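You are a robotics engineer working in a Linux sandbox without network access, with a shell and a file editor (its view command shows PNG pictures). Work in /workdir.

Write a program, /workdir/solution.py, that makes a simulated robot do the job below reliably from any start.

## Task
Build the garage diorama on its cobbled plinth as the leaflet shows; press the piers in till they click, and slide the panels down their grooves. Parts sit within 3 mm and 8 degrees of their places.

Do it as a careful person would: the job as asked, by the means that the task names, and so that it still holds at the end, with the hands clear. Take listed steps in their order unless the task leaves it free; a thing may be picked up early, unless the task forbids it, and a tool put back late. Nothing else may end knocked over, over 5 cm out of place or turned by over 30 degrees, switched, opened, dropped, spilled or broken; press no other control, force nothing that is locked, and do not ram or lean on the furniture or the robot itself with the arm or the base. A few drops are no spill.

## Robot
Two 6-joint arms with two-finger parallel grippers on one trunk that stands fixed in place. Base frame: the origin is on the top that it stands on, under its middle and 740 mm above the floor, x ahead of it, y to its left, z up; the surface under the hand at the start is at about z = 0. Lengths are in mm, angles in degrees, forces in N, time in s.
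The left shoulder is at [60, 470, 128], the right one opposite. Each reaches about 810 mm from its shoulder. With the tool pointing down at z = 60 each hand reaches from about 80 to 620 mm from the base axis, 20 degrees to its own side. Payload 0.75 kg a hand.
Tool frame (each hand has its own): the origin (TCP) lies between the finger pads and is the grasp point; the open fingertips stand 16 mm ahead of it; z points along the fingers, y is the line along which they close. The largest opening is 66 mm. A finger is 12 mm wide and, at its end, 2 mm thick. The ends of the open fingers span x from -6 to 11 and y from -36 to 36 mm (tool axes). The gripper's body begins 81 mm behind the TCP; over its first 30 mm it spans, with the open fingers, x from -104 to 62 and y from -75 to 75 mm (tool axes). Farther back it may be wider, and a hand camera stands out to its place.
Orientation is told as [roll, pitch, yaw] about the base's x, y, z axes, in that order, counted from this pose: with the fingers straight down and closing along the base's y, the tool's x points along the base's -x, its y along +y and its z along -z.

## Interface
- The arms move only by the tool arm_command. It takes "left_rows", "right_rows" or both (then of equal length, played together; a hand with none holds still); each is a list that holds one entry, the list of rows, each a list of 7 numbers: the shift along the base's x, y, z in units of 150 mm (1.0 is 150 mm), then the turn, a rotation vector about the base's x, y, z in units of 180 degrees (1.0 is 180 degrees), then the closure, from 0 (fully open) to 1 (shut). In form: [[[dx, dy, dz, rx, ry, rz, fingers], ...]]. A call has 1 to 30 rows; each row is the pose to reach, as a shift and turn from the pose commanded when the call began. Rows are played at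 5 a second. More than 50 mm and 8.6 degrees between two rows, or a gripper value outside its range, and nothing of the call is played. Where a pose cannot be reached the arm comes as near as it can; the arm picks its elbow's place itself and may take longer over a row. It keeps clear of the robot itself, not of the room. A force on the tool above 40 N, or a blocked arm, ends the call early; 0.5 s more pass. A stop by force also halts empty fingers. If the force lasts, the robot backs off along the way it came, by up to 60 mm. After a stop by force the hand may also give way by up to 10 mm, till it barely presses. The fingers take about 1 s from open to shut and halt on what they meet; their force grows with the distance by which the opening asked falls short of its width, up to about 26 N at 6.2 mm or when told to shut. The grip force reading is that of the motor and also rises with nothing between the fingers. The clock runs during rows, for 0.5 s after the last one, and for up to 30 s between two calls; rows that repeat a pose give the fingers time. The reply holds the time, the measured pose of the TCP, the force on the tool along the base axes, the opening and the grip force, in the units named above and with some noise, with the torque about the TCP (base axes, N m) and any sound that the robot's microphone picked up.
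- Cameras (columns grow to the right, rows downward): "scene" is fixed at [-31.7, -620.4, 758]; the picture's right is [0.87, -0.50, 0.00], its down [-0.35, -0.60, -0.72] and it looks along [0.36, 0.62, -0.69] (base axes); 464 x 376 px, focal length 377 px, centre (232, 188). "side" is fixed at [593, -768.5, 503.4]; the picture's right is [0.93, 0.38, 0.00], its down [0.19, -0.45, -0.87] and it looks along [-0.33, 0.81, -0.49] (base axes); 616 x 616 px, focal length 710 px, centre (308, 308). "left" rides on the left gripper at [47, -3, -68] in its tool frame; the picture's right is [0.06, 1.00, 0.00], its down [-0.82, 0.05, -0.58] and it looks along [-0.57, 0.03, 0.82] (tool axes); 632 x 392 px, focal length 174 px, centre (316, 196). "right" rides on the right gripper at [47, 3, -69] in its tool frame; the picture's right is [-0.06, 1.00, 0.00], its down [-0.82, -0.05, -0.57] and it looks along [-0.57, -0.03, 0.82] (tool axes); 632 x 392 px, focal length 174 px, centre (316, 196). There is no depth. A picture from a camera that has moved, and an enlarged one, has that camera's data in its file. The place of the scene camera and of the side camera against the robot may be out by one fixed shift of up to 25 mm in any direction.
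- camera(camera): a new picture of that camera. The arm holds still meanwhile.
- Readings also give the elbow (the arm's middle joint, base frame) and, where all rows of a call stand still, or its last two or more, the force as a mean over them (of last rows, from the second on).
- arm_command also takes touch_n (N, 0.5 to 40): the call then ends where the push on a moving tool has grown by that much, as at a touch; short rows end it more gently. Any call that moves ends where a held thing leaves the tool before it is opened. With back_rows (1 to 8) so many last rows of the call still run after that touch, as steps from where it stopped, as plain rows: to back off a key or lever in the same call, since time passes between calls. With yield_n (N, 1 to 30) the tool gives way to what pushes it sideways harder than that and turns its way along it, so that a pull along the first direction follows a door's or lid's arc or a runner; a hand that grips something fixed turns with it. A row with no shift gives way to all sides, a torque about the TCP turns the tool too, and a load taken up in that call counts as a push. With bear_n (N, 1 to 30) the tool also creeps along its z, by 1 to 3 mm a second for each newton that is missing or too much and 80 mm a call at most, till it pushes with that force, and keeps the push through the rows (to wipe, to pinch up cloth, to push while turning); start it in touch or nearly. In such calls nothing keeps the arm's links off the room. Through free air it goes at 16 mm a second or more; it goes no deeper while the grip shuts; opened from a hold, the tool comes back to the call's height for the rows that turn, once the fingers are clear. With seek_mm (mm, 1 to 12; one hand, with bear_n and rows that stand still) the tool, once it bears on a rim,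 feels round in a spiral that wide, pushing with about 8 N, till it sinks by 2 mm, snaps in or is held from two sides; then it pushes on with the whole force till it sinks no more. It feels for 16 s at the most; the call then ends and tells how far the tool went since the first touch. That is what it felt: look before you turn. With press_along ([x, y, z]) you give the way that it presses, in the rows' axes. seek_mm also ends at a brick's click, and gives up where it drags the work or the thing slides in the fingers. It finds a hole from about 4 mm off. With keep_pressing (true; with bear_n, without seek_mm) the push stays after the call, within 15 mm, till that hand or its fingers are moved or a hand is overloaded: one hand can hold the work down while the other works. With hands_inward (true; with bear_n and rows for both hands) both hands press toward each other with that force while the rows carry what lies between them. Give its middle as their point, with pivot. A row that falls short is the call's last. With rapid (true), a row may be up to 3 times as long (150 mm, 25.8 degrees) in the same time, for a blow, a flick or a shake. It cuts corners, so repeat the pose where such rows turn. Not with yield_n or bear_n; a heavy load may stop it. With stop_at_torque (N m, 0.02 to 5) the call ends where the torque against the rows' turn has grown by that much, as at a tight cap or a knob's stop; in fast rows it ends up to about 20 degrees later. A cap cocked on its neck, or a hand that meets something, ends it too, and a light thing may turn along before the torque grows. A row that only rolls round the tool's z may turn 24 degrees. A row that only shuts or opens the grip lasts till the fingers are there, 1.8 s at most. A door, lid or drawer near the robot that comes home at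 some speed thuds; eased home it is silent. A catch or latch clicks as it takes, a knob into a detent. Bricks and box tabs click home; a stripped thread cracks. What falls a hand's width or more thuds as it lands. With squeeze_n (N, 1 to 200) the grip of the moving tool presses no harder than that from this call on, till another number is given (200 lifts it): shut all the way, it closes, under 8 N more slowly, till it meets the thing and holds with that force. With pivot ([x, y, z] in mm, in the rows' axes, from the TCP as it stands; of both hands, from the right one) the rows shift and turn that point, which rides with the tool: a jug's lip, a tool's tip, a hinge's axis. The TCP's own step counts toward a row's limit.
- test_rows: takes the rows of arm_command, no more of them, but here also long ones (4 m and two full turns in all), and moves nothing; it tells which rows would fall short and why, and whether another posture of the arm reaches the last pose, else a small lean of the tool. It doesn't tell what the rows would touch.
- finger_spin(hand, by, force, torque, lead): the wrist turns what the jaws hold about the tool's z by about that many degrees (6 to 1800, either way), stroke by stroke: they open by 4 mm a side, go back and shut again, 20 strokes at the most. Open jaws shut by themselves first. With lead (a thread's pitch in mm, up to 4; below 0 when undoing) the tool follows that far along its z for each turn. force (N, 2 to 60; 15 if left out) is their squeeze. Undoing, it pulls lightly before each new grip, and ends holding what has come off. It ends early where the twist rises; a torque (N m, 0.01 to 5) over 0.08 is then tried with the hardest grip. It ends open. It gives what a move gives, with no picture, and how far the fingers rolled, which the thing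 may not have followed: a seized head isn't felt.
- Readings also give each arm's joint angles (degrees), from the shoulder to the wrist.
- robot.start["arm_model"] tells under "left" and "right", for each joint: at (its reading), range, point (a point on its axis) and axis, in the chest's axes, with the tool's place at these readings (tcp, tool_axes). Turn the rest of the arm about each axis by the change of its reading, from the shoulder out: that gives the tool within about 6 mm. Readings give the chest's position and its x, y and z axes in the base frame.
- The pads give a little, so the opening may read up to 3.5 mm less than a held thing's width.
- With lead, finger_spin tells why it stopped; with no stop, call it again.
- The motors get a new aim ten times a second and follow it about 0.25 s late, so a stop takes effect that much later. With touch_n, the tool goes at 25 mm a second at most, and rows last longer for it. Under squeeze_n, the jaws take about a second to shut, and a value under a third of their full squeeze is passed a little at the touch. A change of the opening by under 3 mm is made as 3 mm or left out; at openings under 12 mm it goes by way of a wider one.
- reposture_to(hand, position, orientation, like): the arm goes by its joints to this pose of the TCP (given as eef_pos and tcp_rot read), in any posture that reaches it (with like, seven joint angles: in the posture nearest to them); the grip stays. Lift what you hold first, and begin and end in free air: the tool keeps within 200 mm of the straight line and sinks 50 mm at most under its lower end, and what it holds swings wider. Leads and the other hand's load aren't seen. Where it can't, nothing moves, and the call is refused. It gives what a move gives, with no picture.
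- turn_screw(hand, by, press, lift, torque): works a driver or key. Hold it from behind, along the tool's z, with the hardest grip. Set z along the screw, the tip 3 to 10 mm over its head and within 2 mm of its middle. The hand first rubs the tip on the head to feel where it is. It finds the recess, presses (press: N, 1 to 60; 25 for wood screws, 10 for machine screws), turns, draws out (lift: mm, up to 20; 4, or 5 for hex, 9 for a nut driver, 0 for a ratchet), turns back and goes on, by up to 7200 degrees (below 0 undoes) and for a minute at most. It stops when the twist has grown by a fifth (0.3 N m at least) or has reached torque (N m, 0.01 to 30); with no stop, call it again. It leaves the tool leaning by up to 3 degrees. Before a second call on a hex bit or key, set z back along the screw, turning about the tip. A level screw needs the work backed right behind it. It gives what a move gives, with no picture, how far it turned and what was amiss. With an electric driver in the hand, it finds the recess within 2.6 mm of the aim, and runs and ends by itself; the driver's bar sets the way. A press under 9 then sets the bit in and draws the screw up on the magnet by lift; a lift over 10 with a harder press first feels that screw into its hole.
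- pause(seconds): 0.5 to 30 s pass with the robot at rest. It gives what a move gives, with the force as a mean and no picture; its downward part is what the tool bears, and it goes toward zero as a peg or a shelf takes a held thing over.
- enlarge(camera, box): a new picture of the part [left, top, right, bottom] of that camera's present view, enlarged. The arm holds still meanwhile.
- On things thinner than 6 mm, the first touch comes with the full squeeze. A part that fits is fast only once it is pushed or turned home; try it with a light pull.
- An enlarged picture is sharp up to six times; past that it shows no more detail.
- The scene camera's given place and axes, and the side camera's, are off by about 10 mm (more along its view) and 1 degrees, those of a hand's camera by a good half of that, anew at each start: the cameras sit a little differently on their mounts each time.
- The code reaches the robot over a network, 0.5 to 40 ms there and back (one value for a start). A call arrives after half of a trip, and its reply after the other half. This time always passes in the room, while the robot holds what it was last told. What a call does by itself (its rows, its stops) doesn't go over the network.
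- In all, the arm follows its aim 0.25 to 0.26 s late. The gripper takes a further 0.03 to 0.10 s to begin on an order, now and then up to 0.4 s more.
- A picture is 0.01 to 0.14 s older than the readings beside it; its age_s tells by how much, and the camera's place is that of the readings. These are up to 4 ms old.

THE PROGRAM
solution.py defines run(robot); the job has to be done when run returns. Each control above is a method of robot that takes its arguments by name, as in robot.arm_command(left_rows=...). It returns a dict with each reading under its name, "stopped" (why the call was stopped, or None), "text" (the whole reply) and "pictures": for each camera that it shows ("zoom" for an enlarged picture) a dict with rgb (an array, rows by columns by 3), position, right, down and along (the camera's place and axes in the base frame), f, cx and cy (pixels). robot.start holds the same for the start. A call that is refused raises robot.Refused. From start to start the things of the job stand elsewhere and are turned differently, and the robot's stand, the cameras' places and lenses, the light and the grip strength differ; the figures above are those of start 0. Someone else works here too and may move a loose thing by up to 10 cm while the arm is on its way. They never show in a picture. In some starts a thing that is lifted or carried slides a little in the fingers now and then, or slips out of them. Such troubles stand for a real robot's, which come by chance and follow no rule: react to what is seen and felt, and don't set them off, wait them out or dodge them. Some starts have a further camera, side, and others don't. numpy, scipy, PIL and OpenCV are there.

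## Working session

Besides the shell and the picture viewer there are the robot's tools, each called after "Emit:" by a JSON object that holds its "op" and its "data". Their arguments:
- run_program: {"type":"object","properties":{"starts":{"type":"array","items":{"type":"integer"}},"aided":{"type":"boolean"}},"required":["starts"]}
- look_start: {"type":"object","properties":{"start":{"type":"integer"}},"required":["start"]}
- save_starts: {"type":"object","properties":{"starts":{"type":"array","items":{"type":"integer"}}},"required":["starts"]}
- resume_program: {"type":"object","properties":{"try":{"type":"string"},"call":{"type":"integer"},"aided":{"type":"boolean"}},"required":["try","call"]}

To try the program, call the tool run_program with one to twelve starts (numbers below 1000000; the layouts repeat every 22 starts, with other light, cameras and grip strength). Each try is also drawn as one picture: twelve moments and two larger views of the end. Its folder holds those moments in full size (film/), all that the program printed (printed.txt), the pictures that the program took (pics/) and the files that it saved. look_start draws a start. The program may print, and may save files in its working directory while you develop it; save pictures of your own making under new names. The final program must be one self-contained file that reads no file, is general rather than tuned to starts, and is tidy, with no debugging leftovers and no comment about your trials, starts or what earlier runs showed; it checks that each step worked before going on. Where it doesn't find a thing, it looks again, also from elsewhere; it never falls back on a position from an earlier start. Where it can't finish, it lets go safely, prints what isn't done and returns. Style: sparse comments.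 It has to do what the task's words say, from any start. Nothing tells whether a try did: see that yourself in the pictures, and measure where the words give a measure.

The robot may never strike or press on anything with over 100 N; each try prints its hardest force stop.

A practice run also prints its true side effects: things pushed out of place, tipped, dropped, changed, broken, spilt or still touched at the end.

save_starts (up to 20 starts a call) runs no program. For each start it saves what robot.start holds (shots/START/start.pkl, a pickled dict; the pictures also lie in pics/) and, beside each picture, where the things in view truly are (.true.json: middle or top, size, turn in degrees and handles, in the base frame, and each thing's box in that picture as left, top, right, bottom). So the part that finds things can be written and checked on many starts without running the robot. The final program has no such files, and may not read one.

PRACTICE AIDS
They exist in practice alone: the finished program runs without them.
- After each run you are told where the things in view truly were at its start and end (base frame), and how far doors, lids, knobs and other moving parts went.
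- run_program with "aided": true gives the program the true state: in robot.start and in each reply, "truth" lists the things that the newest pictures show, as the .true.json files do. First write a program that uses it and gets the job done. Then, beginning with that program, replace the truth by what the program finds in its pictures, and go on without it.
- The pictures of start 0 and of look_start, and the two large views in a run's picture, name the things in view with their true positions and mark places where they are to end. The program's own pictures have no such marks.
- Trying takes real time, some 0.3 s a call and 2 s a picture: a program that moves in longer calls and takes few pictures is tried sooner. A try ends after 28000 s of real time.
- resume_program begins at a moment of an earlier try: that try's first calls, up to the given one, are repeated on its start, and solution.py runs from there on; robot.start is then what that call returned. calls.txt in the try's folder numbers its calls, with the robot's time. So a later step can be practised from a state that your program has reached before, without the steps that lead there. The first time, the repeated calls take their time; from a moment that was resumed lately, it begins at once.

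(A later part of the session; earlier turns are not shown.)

View /workdir/runs/025_start0/film.png

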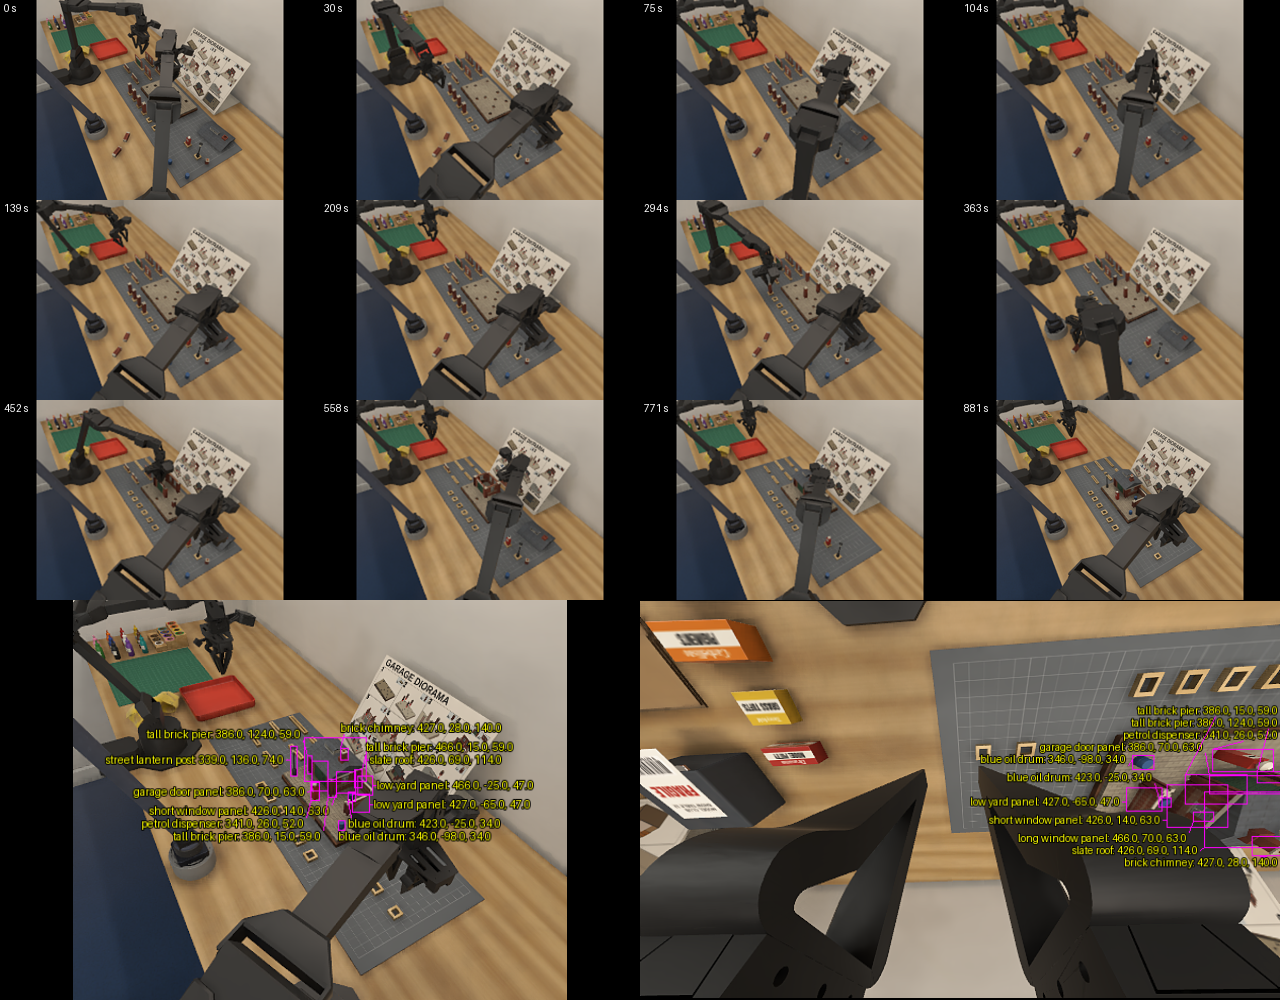

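```bash
cd /workdir && ls . src dev && wc -l src/*.py && cat build.sh
```

```text
.:
build.sh
dev
e1.py
e2.py
e3.py
e4.py
e5.py
kin0.py
kinl.py
lib0.py
mont.py
pics
poses6.pkl
runs
shots
solution.py
src
start0
t1.py
t2.py
t3.py
t4.py
t5.py
t6.py
t7.py
t8.py
t9.py
tab.py
v
vis0.py
vis1.py

dev:
_res.py
_state.py
d1.py
d10.py
d2.py
d3.py
d4.py
d5.py
d6.py
d7.py
d8.py
d9.py
ed.py
embed.py
g1.py
hook.py
jl.py
jl2.py
jl3.py
jl4.py
jl5.py
lib.py
res.py
sf.py
t_a.py
t_find.py
t_fit.py
t_hand.py
t_k.py
t_l.py
t_l2.py
t_mat.py
t_mat2.py
t_mount.py
t_plan.py
t_plan2.py
t_refit.py
t_res.py
t_srv.py
t_srv2.py
t_state.py
trace.py
truth.py
util.py

src:
m0_base.py
m1_kit.py
m2_view.py
m3_fit.py
m4_arm.py
m5_find.py
m6_plan.py
m7_bench.py
m8_carry.py
   96 src/m0_base.py
  171 src/m1_kit.py
  220 src/m2_view.py
  117 src/m3_fit.py
  267 src/m4_arm.py
  163 src/m5_find.py
  213 src/m6_plan.py
  165 src/m7_bench.py
  298 src/m8_carry.py
 1710 total
#!/bin/bash
# usage: build.sh [dev files...]
cd /workdir
cat src/m*.py "$@" > solution.py && python3 -c "import ast;ast.parse(open('solution.py').read())" && wc -l solution.py
```

```bash
cd /workdir && cat src/m0_base.py src/m1_kit.py src/m4_arm.py
```

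```text
"""Builds the garage diorama with two arms. Lengths are in mm, angles in radians.

All places are measured in the frame of the cutting mat: the origin lies on the table under
its middle and x runs along its short side, away from the robot.
"""
import functools
import itertools
import math

import cv2
import numpy as np
from scipy import ndimage
from scipy.optimize import least_squares
from scipy.spatial import ConvexHull
from scipy.spatial.transform import Rotation

DEG = math.pi / 180
X, Y, Z = np.eye(3)
BOTH_WAYS = np.array([X, Y, Z, -X, -Y, -Z])


class Trouble(Exception):
    """A step did not work."""


def norm(v):
    return np.linalg.norm(v, axis=-1)


def unit(v):
    v = np.asarray(v, float)
    return v / np.maximum(norm(v), 1e-12)[..., None]


def rot(vector):
    return cv2.Rodrigues(np.asarray(vector, float))[0]


def rotvec(R):
    return Rotation.from_matrix(R).as_rotvec()


def rot_y(a):
    c, s = math.cos(a), math.sin(a)
    return np.array([[c, 0, s], [0, 1, 0], [-s, 0, c]])


def rot_z(a):
    c, s = math.cos(a), math.sin(a)
    return np.array([[c, -s, 0], [s, c, 0], [0, 0, 1]])


def pose(t=(0, 0, 0), R=None):
    T = np.eye(4)
    T[:3, 3] = t
    if R is not None:
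        T[:3, :3] = R
    return T


def inv(T):
    return pose(-T[:3, 3] @ T[:3, :3], T[:3, :3].T)


def apply(T, points):
    return np.asarray(points, float) @ T[:3, :3].T + T[:3, 3]


def shifted(T, by):
    return pose(T[:3, 3] + by, T[:3, :3])


def nudged(T, twist, about=None):
    """T shifted by twist[:3] and turned by twist[3:] about a point (its origin if left out)."""
    about = T[:3, 3] if about is None else about
    R = rot(twist[3:])
    return pose(about + R @ (T[:3, 3] - about) + twist[:3], R @ T[:3, :3])


def gap(A, B):
    """The twist that takes B to A."""
    return np.r_[A[:3, 3] - B[:3, 3], rotvec(A[:3, :3] @ B[:3, :3].T)]


def squared_up(M):
    u, _, vt = np.linalg.svd(np.asarray(M, float))
    return u @ vt


def heading(T):
    return math.atan2(T[1, 0], T[0, 0])


def pointing(yaw, tilt=0.0, roll=0.0):
    """Tool axes: down, camera behind the fingers as seen along yaw, wrist leant back by tilt."""
    return rot_z(yaw) @ rot(X * roll) @ rot_y(math.pi - tilt)


BRICK, BLUE, GREEN, BLACK, PALE, SLATE, HOLE, ANY, HAND_PAINT = range(9)


def box(wide, long, low, high, paint, x=0.0, y=0.0):
    return np.array(list(itertools.product((x - wide / 2, x + wide / 2), (y - long / 2, y + long / 2),
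                                           (low, high)))), paint


def turned(profile, paint, x=0.0, y=0.0):
    """A round solid from (diameter, height) pairs."""
    angles = np.arange(12) * math.pi / 6
    return np.array([[x + d / 2 * math.cos(a), y + d / 2 * math.sin(a), z] for d, z in profile for a in angles]), paint


def gable(wide, long, low, eaves, ridge, paint, y=0.0):
    return np.r_[box(wide, long, low, eaves, paint, 0, y)[0], [[0, y - long / 2, ridge], [0, y + long / 2, ridge]]], paint


class Shape:
    """A union of painted convex solids."""

    def __init__(self, solids):
        self.solids = solids
        self.paints = np.array([paint for _, paint in solids])
        self.corners = np.concatenate([corners for corners, _ in solids])
        self.middle = (self.corners.min(0) + self.corners.max(0)) / 2
        self.radius = norm(self.corners - self.middle).max()
        planes, marks = [], []
        for corners, _ in solids:
            hull = ConvexHull(corners)
            planes.append(np.unique(hull.equations.round(5) + 0.0, axis=0))
            for i, k in itertools.product(range(len(hull.simplices)), range(3)):
                j = hull.neighbors[i, k]
                if j > i and hull.equations[i, :3] @ hull.equations[j, :3] < 0.9999:
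                    a, b = corners[np.delete(hull.simplices[i], k)]
                    count = int(1.3 * norm(b - a) ** 0.6) + 1
                    marks += [[a + (b - a) * (n + 0.5) / count, unit(b - a), *hull.equations[[i, j], :3]]
                              for n in range(count)]
        self.planes = np.concatenate(planes)
        self.owner = np.repeat(np.arange(len(solids)), [len(p) for p in planes])
        self.first = np.searchsorted(self.owner, np.arange(len(solids)))
        self.marks = np.array(marks)

    def outside(self, points):
        """About how far points lie outside each solid."""
        return np.maximum.reduceat(points @ self.planes[:, :3].T + self.planes[:, 3], self.first, -1)

    def cast(self, T, origin, rays):
        """Distance, paint and normal of what unit rays meet first when the shape stands at T."""
        origin, rays = apply(inv(T), origin), rays @ T[:3, :3]
        reach, paint, normal = np.full(len(rays), np.inf), np.full(len(rays), ANY), np.zeros((len(rays), 3))
        near = np.flatnonzero(norm(np.cross(rays, self.middle - origin)) < self.radius)
        if len(near):
            slope = rays[near] @ self.planes[:, :3].T + 1e-12
            t = -(self.planes[:, :3] @ origin + self.planes[:, 3]) / slope
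            entries = np.where(slope < 0, t, -np.inf)
            enter = np.maximum.reduceat(entries, self.first, 1)
            enter[(enter < 0) | (enter > np.minimum.reduceat(np.where(slope > 0, t, np.inf), self.first, 1))] = np.inf
            solid = enter.argmin(1)
            face = np.where(self.owner == solid[:, None], entries, -np.inf).argmax(1)
            reach[near], normal[near] = enter.min(1), self.planes[face, :3] @ T[:3, :3].T
            paint[near] = np.where(reach[near] < np.inf, self.paints[solid], ANY)
        return reach, paint, normal

    def filled(self, step, margin=0.0):
        """A lattice of points over the shape's bounding box."""
        low, high = self.corners.min(0) - margin, self.corners.max(0) + margin
        counts = np.ceil((high - low) / step).astype(int)
        return low + (np.indices(counts).reshape(3, -1).T + 0.5) * (high - low) / counts


class Kind(Shape):
    """A sort of part: its origin lies under its middle as it stands."""

    def __init__(self, name, solids, turns, holds, play, lying=False, clicks=False):
        super().__init__(solids)
        self.name, self.turns, self.holds, self.play, self.clicks = name, turns, holds, play, clicks
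        self.rests = [np.eye(3)] + [rot_y(math.pi / 2)] * lying
        self.height = self.corners[:, 2].max()


def pier(name, height):
    solids = [box(16, 16, 0, 8, PALE), box(16, 16, 8, height - 4, BRICK), box(16, 16, height - 4, height, PALE)]
    holds = [(X, 16, (height - 9) * Z, 0, 130), (X, 16, height / 2 * Z, 50, 130)]
    return Kind(name, solids, 4, holds, (1.2, 1.2, 8), True, True)


def panel(name, long, high, trim, windows=()):
    for y in windows:
        trim = trim + [box(4.1, 22, 28, 54, ANY, 0, y), box(5.6, 26, 25, 28, PALE, 0, y), box(5.6, 26, 54, 57, PALE, 0, y)]
    body = np.r_[box(3.5, long - 2, 0, 1, BRICK)[0], box(4, long, 1.2, high, BRICK)[0]], BRICK
    return Kind(name, [body] + trim, 2, [(X, 4, (high - 8) * Z, 0, 60)], (0.55, 0.9, long / 2))


# A hold is a closing direction, the width there, its place and the least and greatest lean of the hand.
TALL_PIER, SHORT_PIER = pier("tall pier", 76), pier("short pier", 48)
DOOR = panel("door panel", 100, 68, [box(4.1, 60, 0, 52, GREEN), box(5, 68, 52, 61, PALE)])
LONG_WINDOW = panel("long window panel", 100, 68, [], (-22, 22))
SHORT_WINDOW = panel("short window panel", 70, 68, [], (0,))
YARD_WALL = panel("yard panel", 70, 36, [box(5.4, 60, 34, 36.6, PALE)])
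ROOF = Kind("roof", [box(102, 132, 0, 6, ANY), gable(112, 138, 6, 6.5, 31, SLATE),
                     box(16, 42, 27, 41, PALE, 0, 12), gable(22, 46, 41, 42, 46, SLATE, 12),
                     box(20, 20, 25, 38, BRICK, 0, -42), box(13.6, 13.6, 37, 38.05, HOLE, 0, -42)],
            1, [(s * X, 22, (0, 12, 41), 0, 60) for s in (1, -1)], (0.8, 0.8, 60))
CHIMNEY = Kind("chimney", [box(13, 13, 0, 24, BRICK), box(15, 15, 24, 26.5, PALE), turned([(6.5, 26.5), (6.5, 34)], BRICK)],
               4, [(X, 13, 18 * Z, 0, 130)], (1.2, 1.2, 7), True)
DRUM = Kind("drum", [turned([(15, 0), (16.6, 1), (16.6, 25), (15.4, 26)], BLUE)], 24, [(X, 16.4, 18.5 * Z, 0, 130)], (1.2, 1.2, 0), True)
PUMP = Kind("pump", [box(13, 18, 0, 49, BRICK), box(13.6, 12, 33, 44, PALE), turned([(11, 49), (11, 58), (4.5, 62)], PALE)],
            2, [(Y, 18, 39 * Z, 0, 130), (X, 13, 39 * Z, 0, 130)], (1.2, 1.2, 9), True)
LANTERN = Kind("lantern", [turned([(13, 0), (13, 25), (4.2, 29)], BLACK), turned([(4.2, 29), (4.2, 87)], BLACK),
                           turned([(7, 87), (10, 99)], PALE), turned([(15, 99), (15, 100), (1, 106)], BLACK)],
               24, [(X, 13, 20 * Z, 35, 130), (X, 4.2, 52 * Z, 30, 130)], (1.2, 1.2, 0), True)

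PLINTH_TOP = 29.0
SOCKET = 8.0
PIER_SPOTS = [(65, 0), (65, 110), (-15, 0), (-15, 110), (65, -80), (-15, -80)]
DRUM_SPOTS, PUMP_SPOT, LANTERN_SPOT = [(22, -40), (-55, -112)], (-60, 12), (-62, 122)
PLINTH = Shape([box(180, 290, 5, 21, ANY), box(174, 284, 21, PLINTH_TOP, PALE), box(13.6, 18.6, 21, 29.05, HOLE, *PUMP_SPOT)]
               + [box(16.6, 16.6, 21, 29.05, HOLE, *spot) for spot in PIER_SPOTS]
               + [turned([(17.7, 21), (17.7, 29.05)], HOLE, *spot) for spot in DRUM_SPOTS]
               + [turned([(14.2, 21), (14.2, 29.05)], HOLE, *LANTERN_SPOT)])


class Place:
    """Where a part belongs on the plinth; entries are the heights over it at which the part enters its seats."""

    def __init__(self, kind, x, y, z, *entries, yaw=0):
        self.kind, self.entries = kind, entries
        self.T = pose([x, y, z], rot_z(yaw * DEG))


# In the leaflet's order.
PLACES = ([Place(kind, *spot, PLINTH_TOP - SOCKET, SOCKET) for kind, spot in zip([TALL_PIER] * 4 + [SHORT_PIER] * 2, PIER_SPOTS)]
          + [Place(LONG_WINDOW, 65, 55, PLINTH_TOP, 68), Place(DOOR, -15, 55, PLINTH_TOP, 68),
             Place(SHORT_WINDOW, 25, 0, PLINTH_TOP, 68, yaw=90), Place(SHORT_WINDOW, 25, 110, PLINTH_TOP, 68, yaw=90),
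             Place(YARD_WALL, 65, -40, PLINTH_TOP, 68, 40), Place(YARD_WALL, 25, -80, PLINTH_TOP, 40, yaw=90),
             Place(ROOF, 25, 55, 91, 6), Place(CHIMNEY, 25, 13, 121, 8)]
          + [Place(kind, *spot, PLINTH_TOP - SOCKET, SOCKET)
             for kind, spot in zip([DRUM, DRUM, PUMP, LANTERN], [*DRUM_SPOTS, PUMP_SPOT, LANTERN_SPOT])])


def finger(opening, side):
    sections = [(16, -3, 7.5, 2), (-10, -12, 16.5, 10), (-30, -20, 24, 20), (-45, -26, 30, 26), (-70, -20, 20, 27)]
    return np.array([[(x - 2) * (1 - y / 60) + 2, side * (opening / 2 + y), z] for z, back, front, thick in sections
                     for x in (back, front) for y in (0, thick)]), HAND_PAINT


@functools.lru_cache(None)
def hand_shape(opening):
    """Fingers, rail, camera, housing and wrist, in the tool's frame."""
    return Shape([finger(opening, 1), finger(opening, -1), box(40, 152, -102, -72, HAND_PAINT),
                  box(24, 44, -95, -72, HAND_PAINT, 53), box(85, 54, -140, -88, HAND_PAINT, -82.5),
                  box(80, 70, -200, -102, HAND_PAINT)])


class Thing:
    """A shape at a pose."""

    def __init__(self, shape, T):
        self.shape, self.T = shape, T
        self.fit = self.evidence = 0.0

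    @property
    def lying(self):
        return self.T[2, 2] < 0.5

    @property
    def middle(self):
        return apply(self.T, self.shape.middle)


SHOULDER = np.array([60.0, 470.0, 128.0])
UPPER_ARM = np.array([60.0, 0.0, 300.0])
FOREARM = 300.0
HAND = 199.7
JOINT_LOW = np.array([-170, -100, 16, -170, 14, -171]) * DEG
JOINT_HIGH = np.array([170, 66, 172, 170, 122, 171]) * DEG
FRICTION = np.array([0.1, 0.31, 0.2, 0.13, 0.18, 0.19]) * DEG
# Weights at the elbow, the wrist and the hand, in N, as each joint bears them.
WEIGHTS = np.array([[0, 6.6, 0, 0, 0, 0], [0, 3.9, 3.9, 0, 0, 0], [0, 3.9, 3.9, 3.9, 3.9, 3.9]])
JOINT_SETS = np.array(list(itertools.product((0, 1), repeat=6))[1:])
STIFFNESS = np.array([250, 265, 227, 100, 100, 50]) * 1000.0
FULL_OPENING = 66.0
READING_NOISE = np.r_[[0.15] * 3, [0.04 * DEG] * 3]
FINE = np.r_[0.5, 0.5, 1.5, 0.6 * DEG, 0.6 * DEG, 0.4 * DEG]
SHAKE = np.array([0.1, 0.15, 0.25, 0.12, 0.2, 0.15]) * DEG


def forward(q, side, links=False):
    """The tool's pose as seen from the shoulder; with links, also each joint's point and axis."""
    turret = rot_z(side * q[0])
    elbow = turret @ rot_y(q[1]) @ UPPER_ARM
    fore = turret @ rot_y(q[1] + q[2])
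    wrist = elbow + fore[:, 2] * FOREARM
    rolled = fore @ rot_z(side * q[3])
    R = rolled @ rot_y(q[4]) @ rot_z(side * q[5])
    T = pose(wrist + R[:, 2] * HAND, R)
    if not links:
        return T
    points = np.array([0 * Z, 0 * Z, elbow, wrist, wrist, wrist])
    axes = np.array([side * Z, turret[:, 1], turret[:, 1], side * fore[:, 2], rolled[:, 1], side * R[:, 2]])
    return T, points, axes


def backward(T, side):
    """Joint angles for poses as seen from the shoulder, elbow up; NaN beyond reach."""
    wrist = T[..., :3, 3] - T[..., :3, 2] * HAND
    x, y, z = np.moveaxis(wrist, -1, 0)
    upper, lean = norm(UPPER_ARM), math.atan2(UPPER_ARM[0], UPPER_ARM[2])
    cosine = (norm(wrist) ** 2 - upper ** 2 - FOREARM ** 2) / (2 * upper * FOREARM)
    bend = np.arccos(np.where(np.abs(cosine) <= 1, cosine, np.nan))
    turn = np.arctan2(y, x)
    lift = np.arctan2(np.hypot(x, y), z) - lean - np.arctan2(FOREARM * np.sin(bend), upper + FOREARM * cosine)
    c, s, cp, sp = np.cos(turn), np.sin(turn), np.cos(lift + bend + lean), np.sin(lift + bend + lean)
    fore = np.stack([c * cp, s * cp, -sp, -s, c, 0 * c, c * sp, s * sp, cp], -1).reshape(*c.shape, 3, 3)
    W = fore @ T[..., :3, :3]
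    return np.stack([side * turn, lift, bend + lean, side * np.arctan2(W[..., 1, 2], W[..., 0, 2]),
                     np.arccos(np.clip(W[..., 2, 2], -1, 1)), side * np.arctan2(W[..., 2, 1], -W[..., 2, 0])], -1)


class Arm:
    """One arm, with a model of where its tool and camera truly are."""

    def __init__(self, robot, name):
        self.robot, self.name = robot, name
        self.side = 1 if name == "right" else -1
        self.shoulder = SHOULDER * [1, -self.side, 1]
        self.closure = 0.0
        self.clicks = 0
        self.grey = np.zeros(2)
        self.read(robot.start)
        self.aim, self.trim = self.q, np.zeros((2, 6))
        self.lens = View(robot.start["pictures"][name], name)
        self.told_mount = inv(self.reading) @ self.lens.told
        self.base, self.offsets, self.mount = pose(self.shoulder), np.zeros(6), self.told_mount

    def read(self, reply):
        turn = Rotation.from_euler("xyz", reply[self.name + "_tcp_rot"], degrees=True).as_matrix()
        self.reading = pose(reply[self.name + "_eef_pos"], turn * [-1, 1, -1])
        self.q = self.joints_of(self.reading)
        self.opening = reply[self.name + "_width"]
        self.force = np.array(reply[self.name + "_contact_force"])
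        heard = reply.get("heard") or ""
        self.clicks += heard.count("snap") - heard.count("pop")

    def joints_of(self, reading):
        return backward(shifted(reading, -self.shoulder), self.side)

    def tool(self, q=None):
        return self.base @ forward((self.q if q is None else q) + self.offsets, self.side)

    def joints_for(self, T):
        return backward(inv(self.base) @ T, self.side) - self.offsets

    def solve(self, T):
        """Joint readings that bring the tool to T."""
        q = self.joints_for(T)
        if not ((q > JOINT_LOW) & (q < JOINT_HIGH)).all():
            raise Trouble("the %s arm cannot reach that far" % self.name)
        return q

    def strain(self, poses):
        """A cost that grows toward the joints' limits, the stretched arm and the straight wrist."""
        q = self.joints_for(poses)
        room = np.minimum(q - JOINT_LOW, JOINT_HIGH - q) / DEG
        room[..., 2] = np.minimum(room[..., 2], (q[..., 2] + self.offsets[2] - JOINT_LOW[2]) / DEG)
        cost = np.maximum(1 - room / [20, 15, 58, 20, 25, 20], 0) ** 2 @ [1.5, 1.5, 2.8, 1.5, 1.5, 1.5]
        return np.where((room > [3, 4, 9, 5, 4, 4]).all(-1), cost, np.inf)

    def jacobian(self, point):
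        _, points, axes = forward(self.q + self.offsets, self.side, True)
        axes = axes @ self.base[:3, :3].T
        return np.r_[np.cross(axes, point - apply(self.base, points)).T, axes.T]

    def lead(self, q, way):
        """How far the aims must lie from the joints, against weight and friction, to move them a way (-1 to 1)."""
        T, points, axes = forward(q, self.side, True)
        masses = np.array([points[2], points[3], points[3] + 100 * T[:3, 2]])
        sag = (WEIGHTS * np.cross(axes, masses[:, None] - points)[..., 2]).sum(0) / STIFFNESS
        return sag + self.trim[0] + way * (FRICTION + 0.45 * np.abs(sag) * (WEIGHTS[1] > 0) + self.trim[1])

    def reposture(self, aim):
        """Sets the joints' aims outright, which is steadier than rows; for free air."""
        T = shifted(forward(aim, self.side), self.shoulder)
        angles = Rotation.from_matrix(T[:3, :3] * [-1, 1, -1]).as_euler("xyz", degrees=True)
        try:
            reply = self.robot.reposture_to(hand=self.name, position=T[:3, 3].tolist(), orientation=angles.tolist(),
                                            like=np.insert(self.q / DEG, 2, 0).tolist())
        except self.robot.Refused:
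            return self.send([aim])
        self.read(reply)
        self.aim = self.q if reply["stopped"] else aim
        return reply

    def send(self, aims, **options):
        """Plays joint aims as rows."""
        queue = []
        for a, b in zip([self.aim, *aims], aims):
            step = gap(forward(b, self.side), forward(a, self.side))
            count = int(max(norm(step[:3]) / 45, norm(step[3:]) / (7.8 * DEG))) + 1
            queue += [a + (b - a) * k / count for k in range(1, count + 1)]
        while True:
            now, queue = (queue, []) if len(queue) <= 30 else (queue[:24], queue[24:])
            start = forward(self.aim, self.side)
            steps = [gap(forward(aim, self.side), start) for aim in now]
            rows = [[*(s[:3] / 150).tolist(), *(s[3:] / math.pi).tolist(), self.closure] for s in steps]
            reply = self.robot.arm_command(**{self.name + "_rows": [rows]}, **options)
            self.read(reply)
            self.aim = self.q if reply["stopped"] else now[-1]
            if reply["stopped"] or not queue:
                return reply

    def follow(self, path, **options):
        """Moves through joint positions, aiming ahead by each joint's lag."""
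        aims = [q + self.lead(q, np.clip((q - before) / (0.05 * DEG), -1, 1)) for before, q in zip([self.q, *path], path)]
        self.trim *= 0.9 ** len(path)
        if self.send(aims + aims[-1:], **options)["stopped"]:
            raise Trouble("the %s arm met something" % self.name)

    def sweep(self, a, b):
        """Joint positions from a to b, a row apart."""
        poses = [self.tool(a + (b - a) * k / 8) for k in range(9)]
        steps = np.array([gap(after, before) for before, after in zip(poses, poses[1:])])
        count = int(8 * max(norm(steps[:, :3]).max() / 34, norm(steps[:, 3:]).max() / (6.5 * DEG))) + 1
        return [a + (b - a) * k / count for k in range(1, count + 1)]

    def swing(self, q):
        """A move by the joints, for free air."""
        self.follow(self.sweep(self.q, q))

    def raised(self, q, by):
        """The joints for a tool so much higher, drawn in toward the shoulder where it must be."""
        T = self.tool(q)
        inward = unit((self.base[:3, 3] - T[:3, 3]) * [1, 1, 0])
        poses = np.array([shifted(T, by * Z + inward * k) for k in np.linspace(0, by, 9)])
        costs = self.strain(poses) + np.linspace(0, 1.5, 9)
        return self.joints_for(poses[costs.argmin()]) if by > 0 and costs.min() < np.inf else q

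    def line(self, T, step=15.0, **options):
        """A straight move."""
        start = self.tool()
        twist = gap(T, start)
        count = int(max(norm(twist[:3]) / step, norm(twist[3:]) / (5 * DEG))) + 1
        self.follow([self.solve(nudged(start, twist * k / count)) for k in range(1, count + 1)], **options)

    def miss(self, T, tip):
        now = self.tool()
        return np.r_[apply(T, tip) - apply(now, tip), gap(T, now)[3:]]

    def aim_for(self, change, push=0.0):
        """The aims for a small move of some joints, with the others at rest, and for a downward push in N."""
        return (self.q + change + self.lead(self.q, np.sign(change))
                - push * self.jacobian(self.tool()[:3, 3])[2] / STIFFNESS)

    def correction(self, T, tip, within):
        """The change of as few joints as will do, since each joint that moves lands a little off."""
        scale = np.kron(np.eye(2), within[1].T) / within[0][:, None]
        error, J = scale @ self.miss(T, tip), scale @ self.jacobian(apply(self.tool(), tip))
        changes = np.linalg.pinv(J * JOINT_SETS[:, None]) @ error * JOINT_SETS
        cost = ((error - changes @ J.T) ** 2).sum(1) + JOINT_SETS @ (0.1 + 0.03 * norm(J.T * SHAKE[:, None]) ** 2)
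        return np.abs(error).max(), changes[cost.argmin()]

    def settle(self, T, tip=(0, 0, 0), within=FINE, axes=np.eye(3), tries=12, free=True):
        """Trims the joints until a point of the tool stands at its place, learning their lag meanwhile."""
        for attempt in range(tries):
            worst, change = self.correction(T, tip, (within, axes))
            if worst < 1 + max(0, attempt - 4) / 8:
                return True
            way, before, aim = np.sign(change), self.q, self.aim_for(change)
            self.reposture(aim) if free else self.send([aim])
            moved = self.q - before
            short = np.clip(change - moved, -2 * FRICTION, 2 * FRICTION) + way * (way * moved < 0.02 * DEG) * 0.3 * FRICTION
            self.trim = np.clip(self.trim + [0.45 * short, 0.25 * way * short], [-3 * FRICTION, -0.6 * FRICTION], 3 * FRICTION)
        return False

    def grip(self, opening, rows=1, **options):
        self.closure = float(np.clip(1 - opening / FULL_OPENING, 0, 1))
        return self.send([self.aim] * rows, **options)

    def view_of(self, picture):
        view = View(picture, self.name)
        view.q = self.joints_of(view.told @ inv(self.told_mount))
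        view.hand = Thing(hand_shape(round(min(self.opening + 1, FULL_OPENING))), None)
        return self.place(view)

    def place(self, view):
        view.grey, view.hand.T = self.grey, self.tool(view.q)
        view.T = view.hand.T @ self.mount
        return view

    def look(self):
        return self.view_of(self.robot.camera(camera=self.name)["pictures"][self.name])

    def look_at(self, points):
        """An enlarged picture of some points."""
        lens = self.lens
        lens.T = self.tool() @ self.mount
        uv = np.clip(lens.project(np.reshape(points, (-1, 3))), 0, lens.size)
        size = lens.size * np.clip((1.15 * np.ptp(uv, axis=0) / lens.size).max() + 0.04, 1 / 5, 1)
        corner = np.clip((uv.min(0) + uv.max(0) - size) / 2, 0, lens.size - size)
        reply = self.robot.enlarge(camera=self.name, box=[*corner.tolist(), *(corner + size).tolist()])
        return self.view_of(reply["pictures"]["zoom"])

    def calibrate(self, views):
        """Fits the joints' offsets, the camera's mount and the shoulder's place to the mat's grid."""
        found = [(view.q, *place) for view in views for place in [place_by_grid(view)] if place]
        if len(found) < 7:
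            raise Trouble("the %s hand's camera does not find the mat's grid" % self.name)
        base, offsets, mount = self.base, self.offsets, self.mount
        spread = np.r_[[4 * DEG] * 6, [6] * 3, [0.7 * DEG] * 3, 60, 60, 8, 0.7 * DEG, 0.7 * DEG, 6 * DEG]
        covers = np.array([cover for _, _, cover in found]) + np.diag(READING_NOISE ** 2)

        def misses(x):
            x = x * spread
            self.offsets, self.mount, self.base = offsets + x[:6], nudged(mount, x[6:12]), nudged(base, x[12:])
            return np.array([gap(T, self.tool(q) @ self.mount) for q, T, _ in found])

        # The grid repeats, so views count with their place only once their square is certain.
        waiting, squares, x = np.ones(len(found), bool), np.zeros((len(found), 6)), np.zeros(18)
        while True:
            loose = waiting[:, None, None] * np.diag([1e6, 1e6, 0, 0, 0, 0])
            W = np.linalg.cholesky(np.linalg.inv(covers + loose))
            fit = least_squares(lambda x: np.r_[np.einsum("nji,nj->ni", W, misses(x) - squares).ravel(), x], x,
                                loss="soft_l1", f_scale=2, max_nfev=12)
            x = fit.x
            now = misses(x)
            if not waiting.any():
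                break
            J = np.stack([(misses(x + 1e-4 * e) - now)[:, :2] / 1e-4 for e in np.eye(18)], -1)
            doubt = np.einsum("nai,ij,naj->n", J, np.linalg.inv(fit.jac.T @ fit.jac), J)
            sure = waiting & (doubt <= max(doubt[waiting].min(), 4))
            squares[sure, :2] = np.round(now[sure, :2] / GRID) * GRID
            waiting &= ~sure
        self.base = shifted(self.base, np.r_[whole_squares([self.place(view) for view in views]), 0])
        for view in views:
            self.place(view)
```

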